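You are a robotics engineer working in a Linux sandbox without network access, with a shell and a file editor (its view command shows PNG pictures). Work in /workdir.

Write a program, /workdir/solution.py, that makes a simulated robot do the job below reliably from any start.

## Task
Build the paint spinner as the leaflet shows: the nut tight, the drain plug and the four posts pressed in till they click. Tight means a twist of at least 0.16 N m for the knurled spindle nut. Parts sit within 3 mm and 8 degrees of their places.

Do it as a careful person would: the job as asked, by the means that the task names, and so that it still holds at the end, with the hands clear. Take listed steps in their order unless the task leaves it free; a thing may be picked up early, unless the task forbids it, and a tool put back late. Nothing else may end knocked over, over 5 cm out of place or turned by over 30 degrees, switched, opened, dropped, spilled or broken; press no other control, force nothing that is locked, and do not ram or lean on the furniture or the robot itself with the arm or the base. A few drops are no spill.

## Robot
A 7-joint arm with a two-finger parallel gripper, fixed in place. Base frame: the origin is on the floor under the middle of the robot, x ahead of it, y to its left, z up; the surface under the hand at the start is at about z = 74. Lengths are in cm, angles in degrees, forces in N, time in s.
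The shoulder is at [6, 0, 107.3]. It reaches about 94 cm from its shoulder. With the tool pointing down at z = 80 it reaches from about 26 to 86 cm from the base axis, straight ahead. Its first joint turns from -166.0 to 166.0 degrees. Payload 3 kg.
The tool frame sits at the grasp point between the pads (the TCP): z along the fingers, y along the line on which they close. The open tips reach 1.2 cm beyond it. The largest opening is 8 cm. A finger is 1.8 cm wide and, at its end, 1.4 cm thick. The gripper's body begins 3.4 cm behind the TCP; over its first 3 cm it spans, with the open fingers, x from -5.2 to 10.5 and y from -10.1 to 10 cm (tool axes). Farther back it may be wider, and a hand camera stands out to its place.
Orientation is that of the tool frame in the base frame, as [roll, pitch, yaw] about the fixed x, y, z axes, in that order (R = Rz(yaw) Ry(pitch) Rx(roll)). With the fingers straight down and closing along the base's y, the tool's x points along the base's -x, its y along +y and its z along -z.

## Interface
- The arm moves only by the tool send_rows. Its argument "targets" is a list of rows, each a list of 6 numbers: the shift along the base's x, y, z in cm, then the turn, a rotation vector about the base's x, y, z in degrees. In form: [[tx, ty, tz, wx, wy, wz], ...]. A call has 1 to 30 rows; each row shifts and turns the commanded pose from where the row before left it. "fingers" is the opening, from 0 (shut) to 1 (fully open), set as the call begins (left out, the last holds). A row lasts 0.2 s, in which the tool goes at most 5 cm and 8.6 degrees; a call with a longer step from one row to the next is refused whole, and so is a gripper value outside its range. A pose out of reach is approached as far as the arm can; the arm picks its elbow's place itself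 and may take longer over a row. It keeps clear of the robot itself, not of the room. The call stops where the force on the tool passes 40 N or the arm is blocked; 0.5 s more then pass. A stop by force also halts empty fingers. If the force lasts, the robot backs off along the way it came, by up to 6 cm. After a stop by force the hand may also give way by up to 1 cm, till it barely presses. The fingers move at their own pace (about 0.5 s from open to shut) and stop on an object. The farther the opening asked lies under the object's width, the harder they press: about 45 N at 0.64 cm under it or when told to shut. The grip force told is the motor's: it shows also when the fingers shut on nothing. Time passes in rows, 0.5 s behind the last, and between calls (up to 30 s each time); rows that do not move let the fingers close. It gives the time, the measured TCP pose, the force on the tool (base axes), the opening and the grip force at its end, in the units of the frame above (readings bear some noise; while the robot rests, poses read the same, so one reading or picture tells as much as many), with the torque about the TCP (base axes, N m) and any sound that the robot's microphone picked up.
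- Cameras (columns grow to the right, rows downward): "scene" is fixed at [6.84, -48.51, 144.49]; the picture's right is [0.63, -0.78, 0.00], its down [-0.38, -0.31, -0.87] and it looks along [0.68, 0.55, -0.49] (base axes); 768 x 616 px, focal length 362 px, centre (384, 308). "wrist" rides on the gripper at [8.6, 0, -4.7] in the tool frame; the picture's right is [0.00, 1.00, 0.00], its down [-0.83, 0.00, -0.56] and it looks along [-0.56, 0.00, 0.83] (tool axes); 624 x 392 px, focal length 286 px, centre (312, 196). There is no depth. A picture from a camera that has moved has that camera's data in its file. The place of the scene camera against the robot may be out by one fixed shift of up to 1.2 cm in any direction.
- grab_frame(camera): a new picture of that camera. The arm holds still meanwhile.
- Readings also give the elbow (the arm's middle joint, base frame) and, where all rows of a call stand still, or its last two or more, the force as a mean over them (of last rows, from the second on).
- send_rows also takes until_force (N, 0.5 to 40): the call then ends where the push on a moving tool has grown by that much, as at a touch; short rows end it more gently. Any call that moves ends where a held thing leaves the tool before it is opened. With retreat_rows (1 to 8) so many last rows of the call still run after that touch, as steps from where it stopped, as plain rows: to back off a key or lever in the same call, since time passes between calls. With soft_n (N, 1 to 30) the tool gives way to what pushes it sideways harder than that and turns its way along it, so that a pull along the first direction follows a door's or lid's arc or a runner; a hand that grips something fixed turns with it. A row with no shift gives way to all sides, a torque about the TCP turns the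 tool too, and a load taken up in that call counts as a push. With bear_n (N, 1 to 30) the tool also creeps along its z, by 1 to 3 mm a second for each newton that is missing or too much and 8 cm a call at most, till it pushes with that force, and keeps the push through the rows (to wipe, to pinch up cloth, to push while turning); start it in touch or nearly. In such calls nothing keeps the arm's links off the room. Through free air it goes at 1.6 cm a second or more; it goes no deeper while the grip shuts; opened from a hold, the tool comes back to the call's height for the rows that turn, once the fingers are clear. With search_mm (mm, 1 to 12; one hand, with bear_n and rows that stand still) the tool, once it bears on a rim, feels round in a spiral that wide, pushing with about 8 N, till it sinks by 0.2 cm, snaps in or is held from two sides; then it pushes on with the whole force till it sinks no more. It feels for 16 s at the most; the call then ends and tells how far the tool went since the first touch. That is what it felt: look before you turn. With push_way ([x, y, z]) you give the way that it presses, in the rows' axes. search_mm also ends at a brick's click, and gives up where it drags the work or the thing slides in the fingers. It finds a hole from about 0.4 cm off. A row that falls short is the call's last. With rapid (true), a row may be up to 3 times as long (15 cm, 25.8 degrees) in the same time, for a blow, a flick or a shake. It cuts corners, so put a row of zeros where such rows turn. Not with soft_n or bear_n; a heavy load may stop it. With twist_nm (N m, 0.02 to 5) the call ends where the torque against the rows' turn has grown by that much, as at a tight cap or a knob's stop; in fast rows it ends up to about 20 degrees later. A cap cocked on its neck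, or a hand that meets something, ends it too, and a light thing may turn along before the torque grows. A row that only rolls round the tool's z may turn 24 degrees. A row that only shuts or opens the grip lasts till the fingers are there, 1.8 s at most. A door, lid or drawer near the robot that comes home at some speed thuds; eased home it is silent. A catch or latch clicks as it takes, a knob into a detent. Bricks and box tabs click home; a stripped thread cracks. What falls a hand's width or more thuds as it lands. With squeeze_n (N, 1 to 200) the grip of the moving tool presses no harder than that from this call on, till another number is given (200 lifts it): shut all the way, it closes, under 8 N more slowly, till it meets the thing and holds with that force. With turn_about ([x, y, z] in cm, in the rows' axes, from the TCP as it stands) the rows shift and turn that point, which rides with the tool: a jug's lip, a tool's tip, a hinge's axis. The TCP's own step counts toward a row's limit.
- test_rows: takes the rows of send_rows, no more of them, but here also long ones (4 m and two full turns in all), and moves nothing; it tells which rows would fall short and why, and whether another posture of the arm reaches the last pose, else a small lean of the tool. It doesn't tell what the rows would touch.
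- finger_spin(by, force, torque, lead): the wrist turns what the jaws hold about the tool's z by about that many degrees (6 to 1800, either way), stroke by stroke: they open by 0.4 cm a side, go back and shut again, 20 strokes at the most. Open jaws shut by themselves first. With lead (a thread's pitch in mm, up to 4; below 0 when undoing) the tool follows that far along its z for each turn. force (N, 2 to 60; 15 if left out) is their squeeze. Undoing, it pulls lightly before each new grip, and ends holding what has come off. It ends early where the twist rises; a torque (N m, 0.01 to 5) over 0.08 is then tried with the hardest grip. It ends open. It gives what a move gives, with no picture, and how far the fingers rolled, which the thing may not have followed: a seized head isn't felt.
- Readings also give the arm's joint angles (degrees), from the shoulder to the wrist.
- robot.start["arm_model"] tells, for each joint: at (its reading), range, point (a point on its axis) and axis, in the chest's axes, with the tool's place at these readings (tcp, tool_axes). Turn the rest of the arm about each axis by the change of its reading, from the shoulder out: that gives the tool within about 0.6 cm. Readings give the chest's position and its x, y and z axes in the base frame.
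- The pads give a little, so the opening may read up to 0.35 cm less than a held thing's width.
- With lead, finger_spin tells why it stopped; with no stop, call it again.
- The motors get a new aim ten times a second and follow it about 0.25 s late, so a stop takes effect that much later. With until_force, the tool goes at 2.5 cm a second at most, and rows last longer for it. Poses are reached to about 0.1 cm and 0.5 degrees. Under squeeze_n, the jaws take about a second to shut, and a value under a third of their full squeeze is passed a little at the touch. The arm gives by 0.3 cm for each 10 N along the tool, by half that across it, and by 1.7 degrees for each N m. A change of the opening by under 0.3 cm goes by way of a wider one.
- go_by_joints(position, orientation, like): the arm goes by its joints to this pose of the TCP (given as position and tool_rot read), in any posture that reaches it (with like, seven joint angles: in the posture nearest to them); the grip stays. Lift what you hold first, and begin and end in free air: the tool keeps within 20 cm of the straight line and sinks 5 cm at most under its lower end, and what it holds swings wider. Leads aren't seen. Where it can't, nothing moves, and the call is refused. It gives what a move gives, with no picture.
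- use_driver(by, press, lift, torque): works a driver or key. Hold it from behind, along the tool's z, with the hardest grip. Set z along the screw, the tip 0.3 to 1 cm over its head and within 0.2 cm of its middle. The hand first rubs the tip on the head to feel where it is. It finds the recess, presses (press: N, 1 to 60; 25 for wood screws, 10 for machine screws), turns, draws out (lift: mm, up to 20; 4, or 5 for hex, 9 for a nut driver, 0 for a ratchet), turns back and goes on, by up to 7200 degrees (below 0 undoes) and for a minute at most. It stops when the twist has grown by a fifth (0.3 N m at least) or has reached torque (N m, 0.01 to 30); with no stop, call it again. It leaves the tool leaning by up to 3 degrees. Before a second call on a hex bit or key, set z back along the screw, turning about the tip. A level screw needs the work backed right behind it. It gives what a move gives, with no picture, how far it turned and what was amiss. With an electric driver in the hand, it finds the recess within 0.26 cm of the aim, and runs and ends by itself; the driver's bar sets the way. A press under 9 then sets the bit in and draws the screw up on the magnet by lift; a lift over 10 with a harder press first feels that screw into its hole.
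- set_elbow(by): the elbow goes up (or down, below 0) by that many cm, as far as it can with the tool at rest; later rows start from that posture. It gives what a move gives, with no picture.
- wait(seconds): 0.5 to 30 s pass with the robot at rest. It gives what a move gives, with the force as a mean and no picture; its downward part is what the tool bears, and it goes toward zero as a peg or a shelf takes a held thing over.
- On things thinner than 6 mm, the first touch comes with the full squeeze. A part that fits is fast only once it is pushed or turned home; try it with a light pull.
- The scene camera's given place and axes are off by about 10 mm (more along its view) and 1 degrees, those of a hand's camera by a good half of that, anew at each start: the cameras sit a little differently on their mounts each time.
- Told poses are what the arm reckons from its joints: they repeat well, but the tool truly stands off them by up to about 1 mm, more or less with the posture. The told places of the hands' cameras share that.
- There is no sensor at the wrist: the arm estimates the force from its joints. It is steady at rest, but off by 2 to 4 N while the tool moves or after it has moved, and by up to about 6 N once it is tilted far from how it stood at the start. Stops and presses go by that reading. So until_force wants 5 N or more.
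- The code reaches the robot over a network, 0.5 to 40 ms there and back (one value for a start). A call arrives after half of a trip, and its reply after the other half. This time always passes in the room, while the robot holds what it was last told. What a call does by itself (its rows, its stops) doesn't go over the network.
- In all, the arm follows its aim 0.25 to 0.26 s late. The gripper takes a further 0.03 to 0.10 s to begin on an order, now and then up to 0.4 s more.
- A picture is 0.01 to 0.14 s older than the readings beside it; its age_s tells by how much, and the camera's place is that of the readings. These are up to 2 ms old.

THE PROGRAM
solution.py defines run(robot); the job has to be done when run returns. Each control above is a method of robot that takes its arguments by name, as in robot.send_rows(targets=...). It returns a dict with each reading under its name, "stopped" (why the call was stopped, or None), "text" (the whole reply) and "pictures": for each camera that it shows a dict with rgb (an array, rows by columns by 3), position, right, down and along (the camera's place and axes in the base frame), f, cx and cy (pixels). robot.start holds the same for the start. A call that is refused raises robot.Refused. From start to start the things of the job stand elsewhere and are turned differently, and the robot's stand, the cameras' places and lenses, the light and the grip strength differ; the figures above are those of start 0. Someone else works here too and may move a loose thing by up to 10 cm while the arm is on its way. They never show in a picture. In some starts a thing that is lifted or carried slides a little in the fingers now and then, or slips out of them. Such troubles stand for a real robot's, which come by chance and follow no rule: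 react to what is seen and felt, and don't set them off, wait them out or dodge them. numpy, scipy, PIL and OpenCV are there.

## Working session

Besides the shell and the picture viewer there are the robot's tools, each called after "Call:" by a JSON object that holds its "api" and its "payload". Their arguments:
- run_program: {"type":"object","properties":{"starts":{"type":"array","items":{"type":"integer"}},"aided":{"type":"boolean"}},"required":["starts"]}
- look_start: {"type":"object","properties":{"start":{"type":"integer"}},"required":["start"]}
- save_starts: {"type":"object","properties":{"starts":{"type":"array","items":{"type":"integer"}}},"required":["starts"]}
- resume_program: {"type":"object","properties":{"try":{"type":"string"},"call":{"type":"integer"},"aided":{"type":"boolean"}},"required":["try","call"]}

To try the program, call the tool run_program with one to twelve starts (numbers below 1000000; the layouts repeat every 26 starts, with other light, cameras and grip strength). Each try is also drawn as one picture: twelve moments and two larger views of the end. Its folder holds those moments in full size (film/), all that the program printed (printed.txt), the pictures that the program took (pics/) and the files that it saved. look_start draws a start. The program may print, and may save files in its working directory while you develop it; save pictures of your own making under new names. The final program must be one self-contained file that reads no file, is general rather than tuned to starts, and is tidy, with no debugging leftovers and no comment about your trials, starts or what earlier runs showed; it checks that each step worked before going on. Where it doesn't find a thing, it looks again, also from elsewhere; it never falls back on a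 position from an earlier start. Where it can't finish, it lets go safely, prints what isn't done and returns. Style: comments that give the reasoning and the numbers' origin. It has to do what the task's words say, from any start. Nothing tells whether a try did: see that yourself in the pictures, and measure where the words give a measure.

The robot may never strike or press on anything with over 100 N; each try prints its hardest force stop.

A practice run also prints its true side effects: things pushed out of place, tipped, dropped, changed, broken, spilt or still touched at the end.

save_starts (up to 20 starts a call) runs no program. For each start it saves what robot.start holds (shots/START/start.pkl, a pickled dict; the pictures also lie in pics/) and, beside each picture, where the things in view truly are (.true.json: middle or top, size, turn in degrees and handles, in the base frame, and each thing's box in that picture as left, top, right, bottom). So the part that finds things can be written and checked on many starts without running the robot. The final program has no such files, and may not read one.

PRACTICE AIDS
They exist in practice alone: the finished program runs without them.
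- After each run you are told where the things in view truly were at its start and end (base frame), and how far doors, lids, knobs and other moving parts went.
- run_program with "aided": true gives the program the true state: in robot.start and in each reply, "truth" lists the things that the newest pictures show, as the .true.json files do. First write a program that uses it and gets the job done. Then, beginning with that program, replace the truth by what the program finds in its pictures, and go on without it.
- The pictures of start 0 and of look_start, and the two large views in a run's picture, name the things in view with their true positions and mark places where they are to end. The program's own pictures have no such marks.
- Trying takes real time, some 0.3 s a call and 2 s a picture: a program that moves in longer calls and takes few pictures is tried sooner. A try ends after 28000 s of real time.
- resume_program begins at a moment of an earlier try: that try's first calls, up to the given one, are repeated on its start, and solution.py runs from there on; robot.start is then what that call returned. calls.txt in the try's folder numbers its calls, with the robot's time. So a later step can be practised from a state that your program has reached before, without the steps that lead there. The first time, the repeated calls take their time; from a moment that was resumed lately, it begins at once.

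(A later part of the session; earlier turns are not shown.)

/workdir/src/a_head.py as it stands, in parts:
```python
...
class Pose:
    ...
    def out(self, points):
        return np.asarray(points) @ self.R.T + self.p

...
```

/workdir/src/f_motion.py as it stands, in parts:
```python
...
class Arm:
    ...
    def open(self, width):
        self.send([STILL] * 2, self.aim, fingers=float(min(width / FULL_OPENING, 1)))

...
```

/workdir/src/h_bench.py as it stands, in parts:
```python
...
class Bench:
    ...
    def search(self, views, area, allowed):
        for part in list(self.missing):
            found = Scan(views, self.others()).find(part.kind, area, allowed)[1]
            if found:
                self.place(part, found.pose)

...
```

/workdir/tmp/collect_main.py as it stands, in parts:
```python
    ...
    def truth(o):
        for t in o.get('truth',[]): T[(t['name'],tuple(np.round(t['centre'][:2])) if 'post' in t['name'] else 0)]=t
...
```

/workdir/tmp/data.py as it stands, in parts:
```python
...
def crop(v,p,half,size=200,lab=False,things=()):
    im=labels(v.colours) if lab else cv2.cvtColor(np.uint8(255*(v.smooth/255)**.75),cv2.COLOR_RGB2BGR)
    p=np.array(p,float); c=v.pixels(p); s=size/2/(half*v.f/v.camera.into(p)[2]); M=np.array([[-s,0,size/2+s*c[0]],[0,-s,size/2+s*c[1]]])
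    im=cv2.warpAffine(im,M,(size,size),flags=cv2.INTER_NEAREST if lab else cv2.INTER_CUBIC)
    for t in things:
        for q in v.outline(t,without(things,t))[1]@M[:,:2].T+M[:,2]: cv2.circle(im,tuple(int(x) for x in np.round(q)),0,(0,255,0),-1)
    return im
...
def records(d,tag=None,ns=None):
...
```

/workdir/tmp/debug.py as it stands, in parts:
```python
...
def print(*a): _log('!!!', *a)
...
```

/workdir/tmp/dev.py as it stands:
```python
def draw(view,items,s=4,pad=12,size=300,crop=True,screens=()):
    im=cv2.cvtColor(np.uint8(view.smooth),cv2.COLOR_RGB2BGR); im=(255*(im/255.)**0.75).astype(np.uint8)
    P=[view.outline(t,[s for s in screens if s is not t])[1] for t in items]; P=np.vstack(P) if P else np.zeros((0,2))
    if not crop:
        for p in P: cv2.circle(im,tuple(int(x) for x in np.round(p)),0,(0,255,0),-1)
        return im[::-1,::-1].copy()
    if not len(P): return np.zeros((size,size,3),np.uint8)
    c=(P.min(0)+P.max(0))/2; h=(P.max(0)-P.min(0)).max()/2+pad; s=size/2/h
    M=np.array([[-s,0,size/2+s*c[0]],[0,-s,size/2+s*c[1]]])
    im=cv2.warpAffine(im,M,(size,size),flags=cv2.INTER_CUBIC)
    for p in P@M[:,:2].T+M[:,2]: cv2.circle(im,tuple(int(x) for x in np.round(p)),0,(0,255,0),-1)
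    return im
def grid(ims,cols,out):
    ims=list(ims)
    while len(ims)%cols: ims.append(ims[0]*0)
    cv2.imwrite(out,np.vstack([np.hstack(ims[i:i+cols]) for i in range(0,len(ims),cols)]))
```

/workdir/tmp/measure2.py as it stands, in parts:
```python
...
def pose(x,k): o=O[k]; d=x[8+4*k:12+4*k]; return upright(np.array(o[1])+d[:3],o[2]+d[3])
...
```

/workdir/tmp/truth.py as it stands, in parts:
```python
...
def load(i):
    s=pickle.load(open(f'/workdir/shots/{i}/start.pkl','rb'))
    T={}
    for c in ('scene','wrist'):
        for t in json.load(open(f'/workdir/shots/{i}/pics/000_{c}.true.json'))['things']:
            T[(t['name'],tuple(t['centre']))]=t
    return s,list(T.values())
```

```bash
cd /workdir && cat > tmp/an.py <<'EOF'
import sys,re,glob,numpy as np
# prints only what is unusual in a run's log
for d in sorted(glob.glob('/workdir/runs/'+sys.argv[1]),key=lambda d:(d.split('_')[0],int(d.split('start')[1]))):
    print('==',d.split('/')[-1]); n=0
    for l in open(d+'/out.txt'):
        l=re.sub(' +',' ',l.rstrip()); keep=bool(re.search(r'!!!|END|REFUSED|shift|seek|set_down|File |Error|finger_spin.*(shut|grip)|NOTE',l))
        m=re.search(r'err \[([^]]*)\]',l); e=np.linalg.norm([float(x) for x in m[1].split()]) if m else 0
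        t=re.search(r'tilt (\d+)/(\d+)',l); s=re.search(r'support ([\d.]+)',l); c=re.search(r'cost ([\d.]+)',l)
        if e>(.6 if 'held bowl' in l else .22) and not('LOSE look' in l and e>2 and e<5) or t and abs(int(t[1])-int(t[2]))>3 or s and float(s[1])<.5 or c and float(c[1])>2.5: keep=True
        if '~' in l and not re.search('sank and bears|as much as was asked|finger_spin',l): keep=True
        if 'missing [' in l and 'missing []' not in l: keep=True
        if keep:
            l=re.sub(r'stopped in row \d+: |; the commanded pose.*|send_rows |seen-held \(tool\) ','',l); n+=1
            if n<int(sys.argv[2] if len(sys.argv)>2 else 40) or 'END' in l or 'Not done' in l: print(l[:175])
EOF
python tmp/an.py '019_start2'; python tmp/an.py '019_start13'; grep -n "bear_n': 20" -B1 -A2 runs/019_start2/io.txt | cut -c1-300 | tail -14; grep -c snap runs/019*/io.txt
```

```text
== 019_start2
 71 shift yellow post
 71 pick yellow post cost 5.4 lean 0/88 play 1.8 at [53.94 1.45 75.38]
 83 set_down
 327 shift yellow arm
 327 pick yellow arm cost 3.8 lean 0/28 play 1.8 at [ 68.62 -13.47 76.4 ]
 335 !!! Setback: the fingers missed the yellow arm.
 343 sits support 0.00 yellow arm true [68.8, -14.9, 74.4] err [ 0.2 32.83 12.24] tilt 0/0 yaw 5
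 343 LOSE sits yellow arm true [68.8, -14.9, 74.4] err [-0.18 1.43 1.15] tilt 28/0 yaw 10
 343 seek yellow arm
 541 pick yellow post cost 4.8 lean 25/66 play 1.8 at [46.59 32.11 75.76]
 570 !!! The paint spinner is built.
 570 END clock 1045.5 cpu 50 pictures 120
== 019_start13
 70 shift red post
 80 set_down
 112 grip: held bowl true [42.8, 61.1, 93.2] err [0.32 0.48 0.17] tilt 0/1 | [ 0.07 -0.14 0.1 ] 1.6
 200 pick sleeve cost 2.7 lean 2/2 play 0.5 at [67.74 48.3 75.39]
 299 pick red arm cost 2.6 lean 5/5 play 0.9 at [63.2 50.99 76.84]
 525 !!! The paint spinner is built.
 525 END clock 971.9 cpu 32 pictures 103
395-499 send_r {'targets': ([0.0, 0.02, -0.08, 0.0, 0.0, 0.0], 1)} -> 927.3 [69.2, 9.83, 89.99] [-180.0, 0.0, -169.9] F [-0.3, 0.6, 1.1] T [-0.08, 0.03, 0.18] w 1.4 35.9 j [16, 28, -8, 107, 5, 46, -4]  
396:500 send_r {'targets': ([0.0, 0.0, 0.0, 0.0, 0.0, 0.0], 3), 'bear_n': 20, 'search_mm': 4, 'push_way': [0, 0, -1]} -> 939.7 [69.03, 9.69, 88.5] [176.8, 0.9, -169.8] F [-0.5, -0.3, 6.5] T [0.17, 0.04, 0.13] w 1.4 36.1 j [13, 28, -5, 108, 8, 43, -8] stopped in row 3: it sank and bears again, or is 
397-502 send_r {'targets': ([0.0, 0.0, 0.0, 0.0, 0.0, 0.0], 2), 'fingers': 0.2875} -> 941.8 [69.03, 9.7, 88.54] [176.9, 0.8, -169.8] F [0.1, 0.4, 1.3] T [-0.13, 0.02, 0.06] w 2.3 0.0 j [13, 28, -6, 108, 8, 43, -8]  
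398-503 send_r {'targets': ([0.0, 0.0, 3.0, 0.0, 0.0, 0.0], 2)} -> 942.8 [68.96, 9.71, 91.2] [177.2, 0.5, -169.8] F [0.1, -2.2, -0.2] T [0.12, 0.05, 0.04] w 2.3 0.0 j [14, 26, -6, 108, 7, 47, -7]  
--
414-523 send_r {'targets': ([0.0, 0.0, -1.6, 0.0, 0.0, 0.0], 4), 'until_force': 6} -> 975.5 [76.96, 18.17, 90.25] [-179.4, -0.2, -170.5] F [-0.8, -0.8, 0.3] T [-0.15, -0.06, 0.1] w 1.4 35.4 j [19, 44, -6, 79, 4, 58, 3]  
415:524 send_r {'targets': ([0.0, 0.0, 0.0, 0.0, 0.0, 0.0], 3), 'bear_n': 20, 'search_mm': 4, 'push_way': [0, 0, -1]} -> 978.6 [77.14, 18.22, 88.47] [-179.8, -2.3, -170.1] F [1.4, 0.2, 7.4] T [-0.02, 0.23, 0.06] w 1.4 35.8 j [18, 47, -5, 76, 4, 60, 2] stopped in row 3: it sank and bears again, or is
416-526 send_r {'targets': ([0.0, 0.0, 0.0, 0.0, 0.0, 0.0], 2), 'fingers': 0.2875} -> 980.7 [77.14, 18.21, 88.54] [-179.9, -2.2, -170.1] F [2.1, -0.4, 1.4] T [0.01, 0.21, 0.03] w 2.3 0.1 j [18, 46, -5, 76, 4, 60, 2]  
417-527 send_r {'targets': ([0.0, 0.0, 3.03, 0.0, 0.0, 0.0], 2)} -> 981.7 [77.16, 18.21, 91.16] [-179.5, -1.9, -170.1] F [-0.3, -2.0, 0.9] T [0.08, -0.06, -0.03] w 2.3 0.0 j [18, 44, -6, 76, 4, 62, 2]  
--
442-559 send_r {'targets': ([0.0, -0.0, -1.6, 0.0, 0.0, 0.0], 4), 'until_force': 6} -> 1029.6 [60.44, 18.37, 90.27] [-179.7, -66.2, -50.1] F [-1.3, -0.5, 2.6] T [-0.1, -0.05, 0.27] w 1.37 36.1 j [35, 24, -1, 122, -81, 67, -36]  
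443:560 send_r {'targets': ([0.0, 0.0, 0.0, 0.0, 0.0, 0.0], 3), 'bear_n': 20, 'search_mm': 4, 'push_way': [0, 0, -1]} -> 1033.4 [60.26, 18.4, 88.54] [-174.8, -67.9, -55.1] F [-0.8, -0.8, 8.3] T [-0.09, -0.33, 0.15] w 1.37 36.4 j [36, 27, -1, 122, -82, 68, -32] stopped in row 3: it sank and bears aga
444-562 send_r {'targets': ([0.0, 0.0, 0.0, 0.0, 0.0, 0.0], 2), 'fingers': 0.28375} -> 1035.2 [60.25, 18.43, 88.6] [-174.7, -67.8, -55.2] F [-0.9, -0.6, 1.5] T [-0.23, -0.34, 0.27] w 2.27 0.0 j [36, 27, -1, 122, -82, 68, -32]  
445-563 send_r {'targets': ([0.0, 0.0, 4.46, 0.0, 0.0, 0.0], 2)} -> 1036.3 [60.24, 18.32, 92.74] [-174.8, -67.7, -55.1] F [-1.2, -2.2, 1.8] T [-0.05, -0.05, 0.38] w 2.27 0.1 j [36, 21, -1, 124, -81, 68, -36]  
runs/019_start13/io.txt:5
runs/019_start17/io.txt:4
runs/019_start2/io.txt:5
```

View /workdir/runs/019_start2/film.png

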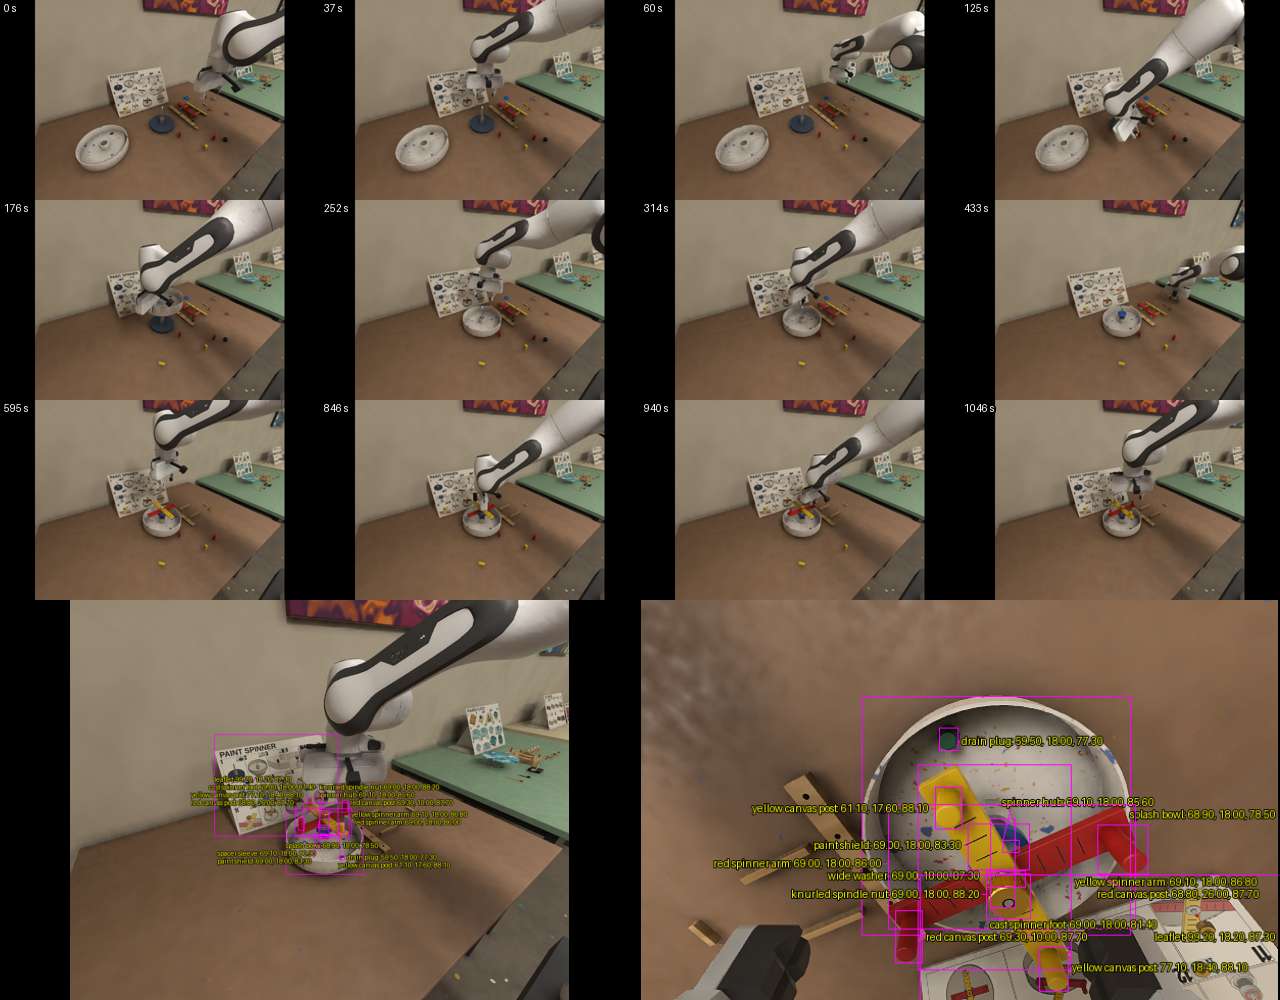

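```bash
cd /workdir && python - <<'EOF'
exec(open('tmp/data.py').read())
for r in records('019_start2',ns=[501,525,561]):
    print(r.n,[(k,t['centre'],t['tilt']) for k,v in r.truth.items() for t in v if k!='leaflet' and t['centre'][2]>77])
EOF
sed -n '/^33[1-6] /p' runs/019_start2/io.txt | cut -c1-260; grep squeeze_n runs/019_start2/io.txt | sed -E 's/ send_r.*(squeeze_n[^}]*).* (w [0-9.]* [0-9.]*).*/ \1 \2/' | tr '\n' ';'; echo; grep "bear_n" runs/019_start*/io.txt | sed -E 's/send_r.*bear_n/bear/; s/T \[.*stopped in row .://' | cut -c1-250; grep finger_ runs/019_start*/io.txt | cut -c1-250;  grep "finger " runs/019_start*/io.txt | cut -c1-280
```

```text
501 [('bowl', [68.9, 18.0, 78.5], 0), ('sleeve', [69.0, 18.0, 80.9], 1), ('bearing', [69.0, 18.0, 82.2], 2), ('shield', [69.0, 18.0, 83.4], 2), ('hub', [69.0, 18.0, 85.6], 2), ('washer', [69.0, 17.9, 87.4], 2), ('red arm', [69.0, 17.9, 86.1], 4), ('yellow arm', [69.1, 17.9, 86.9], 4), ('plug', [59.5, 18.0, 77.3], 0), ('red post', [68.9, 25.8, 88.4], 4), ('red post', [69.1, 9.8, 87.2], 4), ('nut', [69.0, 18.0, 88.2], 0), ('foot', [69.0, 18.0, 81.4], 0)]
525 [('bowl', [68.9, 18.0, 78.5], 0), ('sleeve', [69.0, 18.0, 80.9], 0), ('bearing', [69.0, 18.0, 82.2], 0), ('shield', [69.0, 18.0, 83.3], 1), ('hub', [69.0, 18.0, 85.6], 1), ('washer', [69.1, 18.0, 87.4], 2), ('red arm', [69.0, 18.0, 86.0], 1), ('yellow arm', [69.1, 18.0, 86.8], 4), ('plug', [59.5, 18.0, 77.3], 0), ('red post', [68.9, 26.0, 87.7], 1), ('red post', [69.2, 10.0, 87.8], 1), ('yellow post', [77.1, 18.2, 87.6], 3), ('nut', [69.0, 18.0, 88.2], 0), ('foot', [69.0, 18.0, 81.4], 0)]
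561 [('bowl', [68.9, 18.0, 78.5], 0), ('sleeve', [69.0, 18.0, 80.9], 0), ('bearing', [69.0, 18.0, 82.2], 0), ('shield', [69.0, 18.0, 83.3], 1), ('hub', [69.0, 18.0, 85.6], 1), ('washer', [68.9, 18.0, 87.4], 2), ('red arm', [69.0, 18.0, 86.0], 2), ('yellow arm', [69.0, 18.0, 86.9], 5), ('plug', [59.5, 18.0, 77.3], 0), ('red post', [68.7, 26.0, 87.7], 2), ('red post', [69.2, 10.0, 87.8], 2), ('yellow post', [76.8, 18.4, 88.8], 5), ('yellow post', [60.9, 17.7, 87.6], 4), ('nut', [69.0, 18.0, 88.2], 0), ('foot', [69.0, 18.0, 81.4], 0)]
331 send_r {'targets': ([0.0, -0.0, -6.4, 0.0, 0.0, 0.0], 13), 'until_force': 6} -> 525.0 [68.65, -13.49, 77.01] [-179.9, 0.2, -174.3] F [-0.7, -1.1, 0.3] T [0.01, -0.09, 0.16] w 4.61 0.1 j [-16, 42, 4, 105, -6, 33, -14]  
332 send_r {'targets': ([0.0, 0.0, -0.6, 0.0, 0.0, 0.0], 5), 'until_force': 6} -> 526.6 [68.62, -13.46, 76.39] [-179.9, 0.2, -174.3] F [-0.2, -1.0, 1.3] T [-0.09, 0.03, 0.03] w 4.61 0.0 j [-16, 43, 4, 105, -6, 33, -14]  
333 send_r {'targets': ([0.0, 0.0, 0.0, 0.0, 0.0, 0.0], 6), 'fingers': 0.0, 'squeeze_n': 6} -> 530.9 [68.62, -13.47, 76.42] [-179.9, 0.2, -174.4] F [-0.5, -0.5, 0.7] T [-0.15, 0.03, 0.01] w 0.0 0.1 j [-16, 43, 4, 105, -6, 33, -14]  
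334 send_r {'targets': ([0.0, 0.0, 0.0, 0.0, 0.0, 0.0], 6), 'fingers': 0.0, 'squeeze_n': 27} -> 532.6 [68.62, -13.47, 76.42] [-179.9, 0.2, -174.4] F [0.1, -0.5, 0.7] T [-0.15, 0.07, 0.02] w 0.0 0.2 j [-16, 43, 4, 105, -6, 33, -14]  
335 send_r {'targets': ([0.0, 0.0, 0.0, 0.0, 0.0, 0.0], 2), 'fingers': 0.5811723151100375} -> 534.0 [68.62, -13.47, 76.42] [-179.9, 0.2, -174.4] F [-0.3, -0.7, 0.8] T [-0.16, 0.02, 0.03] w 4.68 0.0 j [-16, 43, 4, 105, -6, 33, -14]  
336 send_r {'targets': ([0.0, 0.0, 4.6, 0.0, 0.0, 0.0], 3)} -> 535.2 [68.61, -13.48, 80.97] [-179.9, 0.2, -174.4] F [0.8, -0.9, 0.9] T [0.02, 0.09, -0.08] w 4.68 0.1 j [-17, 37, 5, 106, -5, 36, -15]  
81 squeeze_n': 6 w 1.44 7.6;82 squeeze_n': 27 w 1.37 36.6;108 squeeze_n': 6 w 0.36 7.3;109 squeeze_n': 27 w 0.36 35.9;143 squeeze_n': 6 w 0.29 6.1;144 squeeze_n': 27 w 0.29 35.5;164 squeeze_n': 6 w 1.55 7.8;165 squeeze_n': 27 w 1.48 36.4;189 squeeze_n': 6 w 2.16 7.8;190 squeeze_n': 27 w 2.09 27.3;218 squeeze_n': 6 w 2.95 7.0;219 squeeze_n': 27 w 2.92 23.4;245 squeeze_n': 6 w 5.33 7.3;246 squeeze_n': 27 w 5.26 27.3;272 squeeze_n': 6 w 3.71 8.4;273 squeeze_n': 27 w 3.67 24.5;301 squeeze_n': 6 w 2.77 8.2;302 squeeze_n': 27 w 2.74 24.1;333 squeeze_n': 6 w 0.0 0.1;334 squeeze_n': 27 w 0.0 0.2;367 squeeze_n': 6 w 2.77 7.3;368 squeeze_n': 27 w 2.7 26.8;397 squeeze_n': 6 w 2.66 7.7;398 squeeze_n': 27 w 2.63 26.8;421 squeeze_n': 6 w 2.77 7.3;422 squeeze_n': 27 w 2.74 27.3;465 squeeze_n': 6 w 1.48 7.4;466 squeeze_n': 27 w 1.4 36.0;491 squeeze_n': 6 w 1.48 7.1;492 squeeze_n': 27 w 1.4 35.9;515 squeeze_n': 6 w 1.48 7.5;516 squeeze_n': 27 w 1.4 36.1;550 squeeze_n': 6 w 1.44 7.8;551 squeeze_n': 27 w 1.37 36.3;
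runs/019_start13/io.txt:117 bear': 10, 'search_mm': 9, 'push_way': [0, 0, -1]} -> 178.6 [52.57, 53.67, 81.63] [169.6, 0.9, -130.6] F [1.6, 1.7, 0.7]  it sank and bears again, or is held from two sides; the commanded pose is now the measured one 
runs/019_start13/io.txt:119 bear': 10, 'search_mm': 9, 'push_way': [0, 0, -1]} -> 184.0 [52.79, 54.18, 79.5] [166.7, -0.3, -129.7] F [-0.4, 1.0, 1.1]  it sank and bears again, or is held from two sides; the commanded pose is now the measured one 
runs/019_start13/io.txt:191 bear': 20, 'search_mm': 4, 'push_way': [0, 0, -1]} -> 303.7 [36.57, 54.93, 78.71] [-179.8, -14.8, -129.7] F [0.3, 1.1, 1.0]  it sank and bears again, or is held from two sides; the commanded pose is now the measured one sn
runs/019_start13/io.txt:268 bear': 10, 'search_mm': 4, 'push_way': [0, 0, -1]} -> 429.9 [43.04, 61.46, 85.51] [180.0, 0.6, -120.0] F [-0.1, 1.2, -0.5]  it sank and bears again, or is held from two sides; the commanded pose is now the measured one 
runs/019_start13/io.txt:373 bear': 10, 'search_mm': 4, 'push_way': [0, 0, -1]} -> 591.9 [43.21, 61.72, 88.48] [-179.5, -2.7, -120.4] F [-2.2, -0.5, 2.6]  it sank and bears again, or is held from two sides; the commanded pose is now the measured one 
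runs/019_start13/io.txt:442 bear': 20, 'search_mm': 4, 'push_way': [0, 0, -1]} -> 846.6 [37.44, 67.45, 88.62] [-177.5, -0.8, -110.3] F [-0.3, 2.0, 4.2]  it sank and bears again, or is held from two sides; the commanded pose is now the measured one sn
runs/019_start13/io.txt:468 bear': 20, 'search_mm': 4, 'push_way': [0, 0, -1]} -> 890.8 [48.79, 55.58, 88.53] [176.9, 0.5, -129.8] F [-1.2, -0.4, 5.6]  it sank and bears again, or is held from two sides; the commanded pose is now the measured one sna
runs/019_start13/io.txt:492 bear': 20, 'search_mm': 4, 'push_way': [0, 0, -1]} -> 926.5 [48.92, 67.23, 88.58] [179.4, 0.5, -120.3] F [-1.6, 0.1, 4.5]  it sank and bears again, or is held from two sides; the commanded pose is now the measured one snap
runs/019_start13/io.txt:516 bear': 20, 'search_mm': 4, 'push_way': [0, 0, -1]} -> 961.9 [37.23, 55.81, 88.41] [-179.3, 2.8, -120.0] F [-0.6, 0.7, 3.0]  it sank and bears again, or is held from two sides; the commanded pose is now the measured one sna
runs/019_start17/io.txt:128 bear': 20, 'search_mm': 4, 'push_way': [0, 0, -1]} -> 188.4 [59.51, 7.67, 78.71] [179.9, -9.9, -179.7] F [-2.2, -1.2, 2.8]  it sank and bears again, or is held from two sides; the commanded pose is now the measured one sna
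runs/019_start17/io.txt:226 bear': 10, 'search_mm': 4, 'push_way': [0, 0, -1]} -> 346.1 [68.9, 7.93, 85.47] [179.8, 0.3, -169.6] F [2.0, 0.9, -0.5]  it sank and bears again, or is held from two sides; the commanded pose is now the measured one 
runs/019_start17/io.txt:369 bear': 20, 'search_mm': 4, 'push_way': [0, 0, -1]} -> 697.9 [69.96, 16.1, 88.51] [-177.7, -0.5, -170.4] F [-1.2, -0.8, 3.3]  it sank and bears again, or is held from two sides; the commanded pose is now the measured one sn
runs/019_start17/io.txt:396 bear': 20, 'search_mm': 4, 'push_way': [0, 0, -1]} -> 743.7 [68.45, -0.24, 88.57] [177.2, 10.4, 179.8] F [-0.1, -1.7, 3.2]  it sank and bears again, or is held from two sides; the commanded pose is now the measured one sna
runs/019_start17/io.txt:422 bear': 20, 'search_mm': 4, 'push_way': [0, 0, -1]} -> 784.5 [77.11, 7.31, 88.41] [179.5, -1.5, -169.9] F [-1.5, -0.6, 5.2]  it sank and bears again, or is held from two sides; the commanded pose is now the measured one sna
runs/019_start2/io.txt:119 bear': 10, 'search_mm': 9, 'push_way': [0, 0, -1]} -> 193.4 [63.06, 28.24, 79.62] [-179.6, 0.4, -152.1] F [-0.4, -2.5, 0.0]  it sank and bears again, or is held from two sides; the commanded pose is now the measured one 
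runs/019_start2/io.txt:174 bear': 20, 'search_mm': 4, 'push_way': [0, 0, -1]} -> 284.0 [59.48, 18.01, 78.72] [-179.8, -4.7, 179.9] F [-3.2, -1.7, 2.9]  it sank and bears again, or is held from two sides; the commanded pose is now the measured one sna
runs/019_start2/io.txt:473 bear': 20, 'search_mm': 4, 'push_way': [0, 0, -1]} -> 890.4 [68.97, 26.14, 88.57] [-177.5, 14.2, -159.6] F [-1.1, -0.3, 5.0]  it sank and bears again, or is held from two sides; the commanded pose is now the measured one sn
runs/019_start2/io.txt:500 bear': 20, 'search_mm': 4, 'push_way': [0, 0, -1]} -> 939.7 [69.03, 9.69, 88.5] [176.8, 0.9, -169.8] F [-0.5, -0.3, 6.5]  it sank and bears again, or is held from two sides; the commanded pose is now the measured one snap
runs/019_start2/io.txt:524 bear': 20, 'search_mm': 4, 'push_way': [0, 0, -1]} -> 978.6 [77.14, 18.22, 88.47] [-179.8, -2.3, -170.1] F [1.4, 0.2, 7.4]  it sank and bears again, or is held from two sides; the commanded pose is now the measured one snap
runs/019_start2/io.txt:560 bear': 20, 'search_mm': 4, 'push_way': [0, 0, -1]} -> 1033.4 [60.26, 18.4, 88.54] [-174.8, -67.9, -55.1] F [-0.8, -0.8, 8.3]  it sank and bears again, or is held from two sides; the commanded pose is now the measured one sn
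runs/019_start13/io.txt:412 finger {'by': 720, 'force': 25, 'torque': 0.25, 'lead': 1.25} -> 694.5 [43.12, 61.54, 89.44] [179.9, -0.8, -76.6] F [-0.6, 0.7, -0.2] T [-0.2, 0.13, 0.13] w 4.26 0.2 j [45, 43, 18, 83, -15, 57, -36]  
runs/019_start13/io.txt:416 finger {'by': 720, 'force': 25, 'torque': 0.25, 'lead': 1.25} -> 748.5 [43.14, 61.49, 89.11] [179.1, -0.2, -75.8] F [-0.5, -1.1, -0.8] T [-0.05, 0.07, 0.21] w 4.26 0.0 j [41, 44, 23, 83, -18, 57, -36]  
runs/019_start13/io.txt:420 finger {'by': 720, 'force': 25, 'torque': 0.25, 'lead': 1.25} -> 800.9 [43.16, 61.53, 88.87] [-179.6, -0.6, -76.9] F [-0.7, -0.3, 0.6] T [-0.1, 0.11, 0.26] w 4.29 0.0 j [41, 44, 24, 84, -20, 56, -33]  
runs/019_start13/io.txt:424 finger {'by': 720, 'force': 25, 'torque': 0.25, 'lead': 1.25} -> 815.8 [43.12, 61.51, 88.87] [180.0, 0.0, -83.7] F [-0.2, 0.4, -0.7] T [0.0, -0.01, 0.4] w 4.19 0.1 j [41, 44, 23, 84, -19, 56, -27] the twist at the wrist rose to the torque asked for 
runs/019_start17/io.txt:343 finger {'by': 720, 'force': 25, 'torque': 0.25, 'lead': 1.25} -> 557.2 [68.96, 7.94, 89.42] [179.8, 0.3, -128.3] F [-0.1, 0.3, -0.5] T [-0.13, 0.03, -0.02] w 4.27 0.0 j [-2, 28, 10, 108, -6, 45, -41]  
runs/019_start17/io.txt:347 finger {'by': 720, 'force': 25, 'torque': 0.25, 'lead': 1.25} -> 609.5 [68.96, 7.99, 89.33] [-179.6, 0.0, -128.3] F [2.2, 0.3, -1.3] T [-0.05, 0.29, -0.03] w 4.18 0.1 j [-2, 28, 10, 108, -7, 44, -40]  
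runs/019_start17/io.txt:351 finger {'by': 720, 'force': 25, 'torque': 0.25, 'lead': 1.25} -> 667.8 [68.98, 7.93, 89.09] [179.5, -0.8, -128.5] F [0.7, 0.5, 0.3] T [-0.06, 0.11, -0.04] w 4.18 0.1 j [-2, 28, 10, 107, -7, 46, -40] the twist at the wrist rose to the torque asked for 
runs/019_start2/io.txt:443 finger {'by': 720, 'force': 25, 'torque': 0.25, 'lead': 1.25} -> 737.5 [69.02, 17.99, 89.48] [179.9, 0.4, -119.3] F [0.0, -1.0, 1.1] T [0.04, -0.13, -0.06] w 4.25 0.0 j [5, 31, 12, 103, -8, 47, -40]  
runs/019_start2/io.txt:449 finger {'by': 720, 'force': 25, 'torque': 0.25, 'lead': 1.25} -> 792.5 [69.01, 17.98, 89.32] [-180.0, 0.4, -119.8] F [-0.2, -0.3, -0.4] T [-0.1, -0.06, 0.08] w 4.25 0.1 j [4, 31, 13, 103, -9, 47, -39]  
runs/019_start2/io.txt:453 finger {'by': 720, 'force': 25, 'torque': 0.25, 'lead': 1.25} -> 846.2 [69.01, 17.94, 89.06] [179.8, -0.2, -118.8] F [1.0, -0.9, 1.9] T [-0.05, 0.26, 0.06] w 4.25 0.0 j [4, 32, 14, 102, -10, 47, -39]  
runs/019_start2/io.txt:457 finger {'by': 720, 'force': 25, 'torque': 0.25, 'lead': 1.25} -> 862.2 [68.99, 17.95, 89.08] [180.0, 0.0, -136.4] F [0.0, -2.3, 0.9] T [0.06, 0.0, 0.11] w 4.28 0.0 j [6, 31, 10, 103, -7, 47, -23] the twist at the wrist rose to the torque asked for 
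```

```bash
cd /workdir && cat > tmp/v.py <<'EOF'
exec(open('tmp/data.py').read())
ims=[]
for d in ('019_start2','019_start17'):
    R=list(records(d,'see_grip'))
    for r in R[2::2]+([R[3],R[17],R[19],R[21]] if d[-1]=='2' else []):
        ims.append(crop(r.view,r.held.centre,3.5,230,things=[r.held]))
grid(ims,6,'tmp/a.png')
for d in ('019_start2','019_start17','019_start13'):
    print([r['truth']['nut'][0]['yaw'] for r in pickle.load(open(f'runs/{d}/rec.pkl','rb')) if 'nut' in r['truth'] and r['truth']['nut'][0]['centre'][2]>88][:26])
EOF
python tmp/v.py
```

```text
[-65.0, -64.0, -64.0, -64.0, -62.0, -62.0, -62.0, -62.0, -62.0, -62.0, -62.0, -62.0, -62.0, -62.0, -62.0, -62.0, -62.0, -62.0, -62.0, -62.0, -62.0, -62.0, -62.0, -62.0, -62.0, -62.0]
[-90.0, -90.0, -90.0, -90.0, -84.0, -84.0, -84.0, -84.0, -84.0, -84.0, -84.0, -84.0, -84.0, -84.0, -84.0, -84.0, -84.0, -84.0, -84.0, -84.0, -84.0, -84.0, -84.0, -84.0, -84.0, -84.0]
[-70.0, -75.0, -75.0, -75.0, -69.0, -69.0, -69.0, -69.0, -69.0, -69.0, -69.0, -69.0, -69.0, -69.0, -69.0, -69.0, -69.0, -69.0, -69.0, -69.0, -69.0, -69.0, -69.0, -69.0]
```

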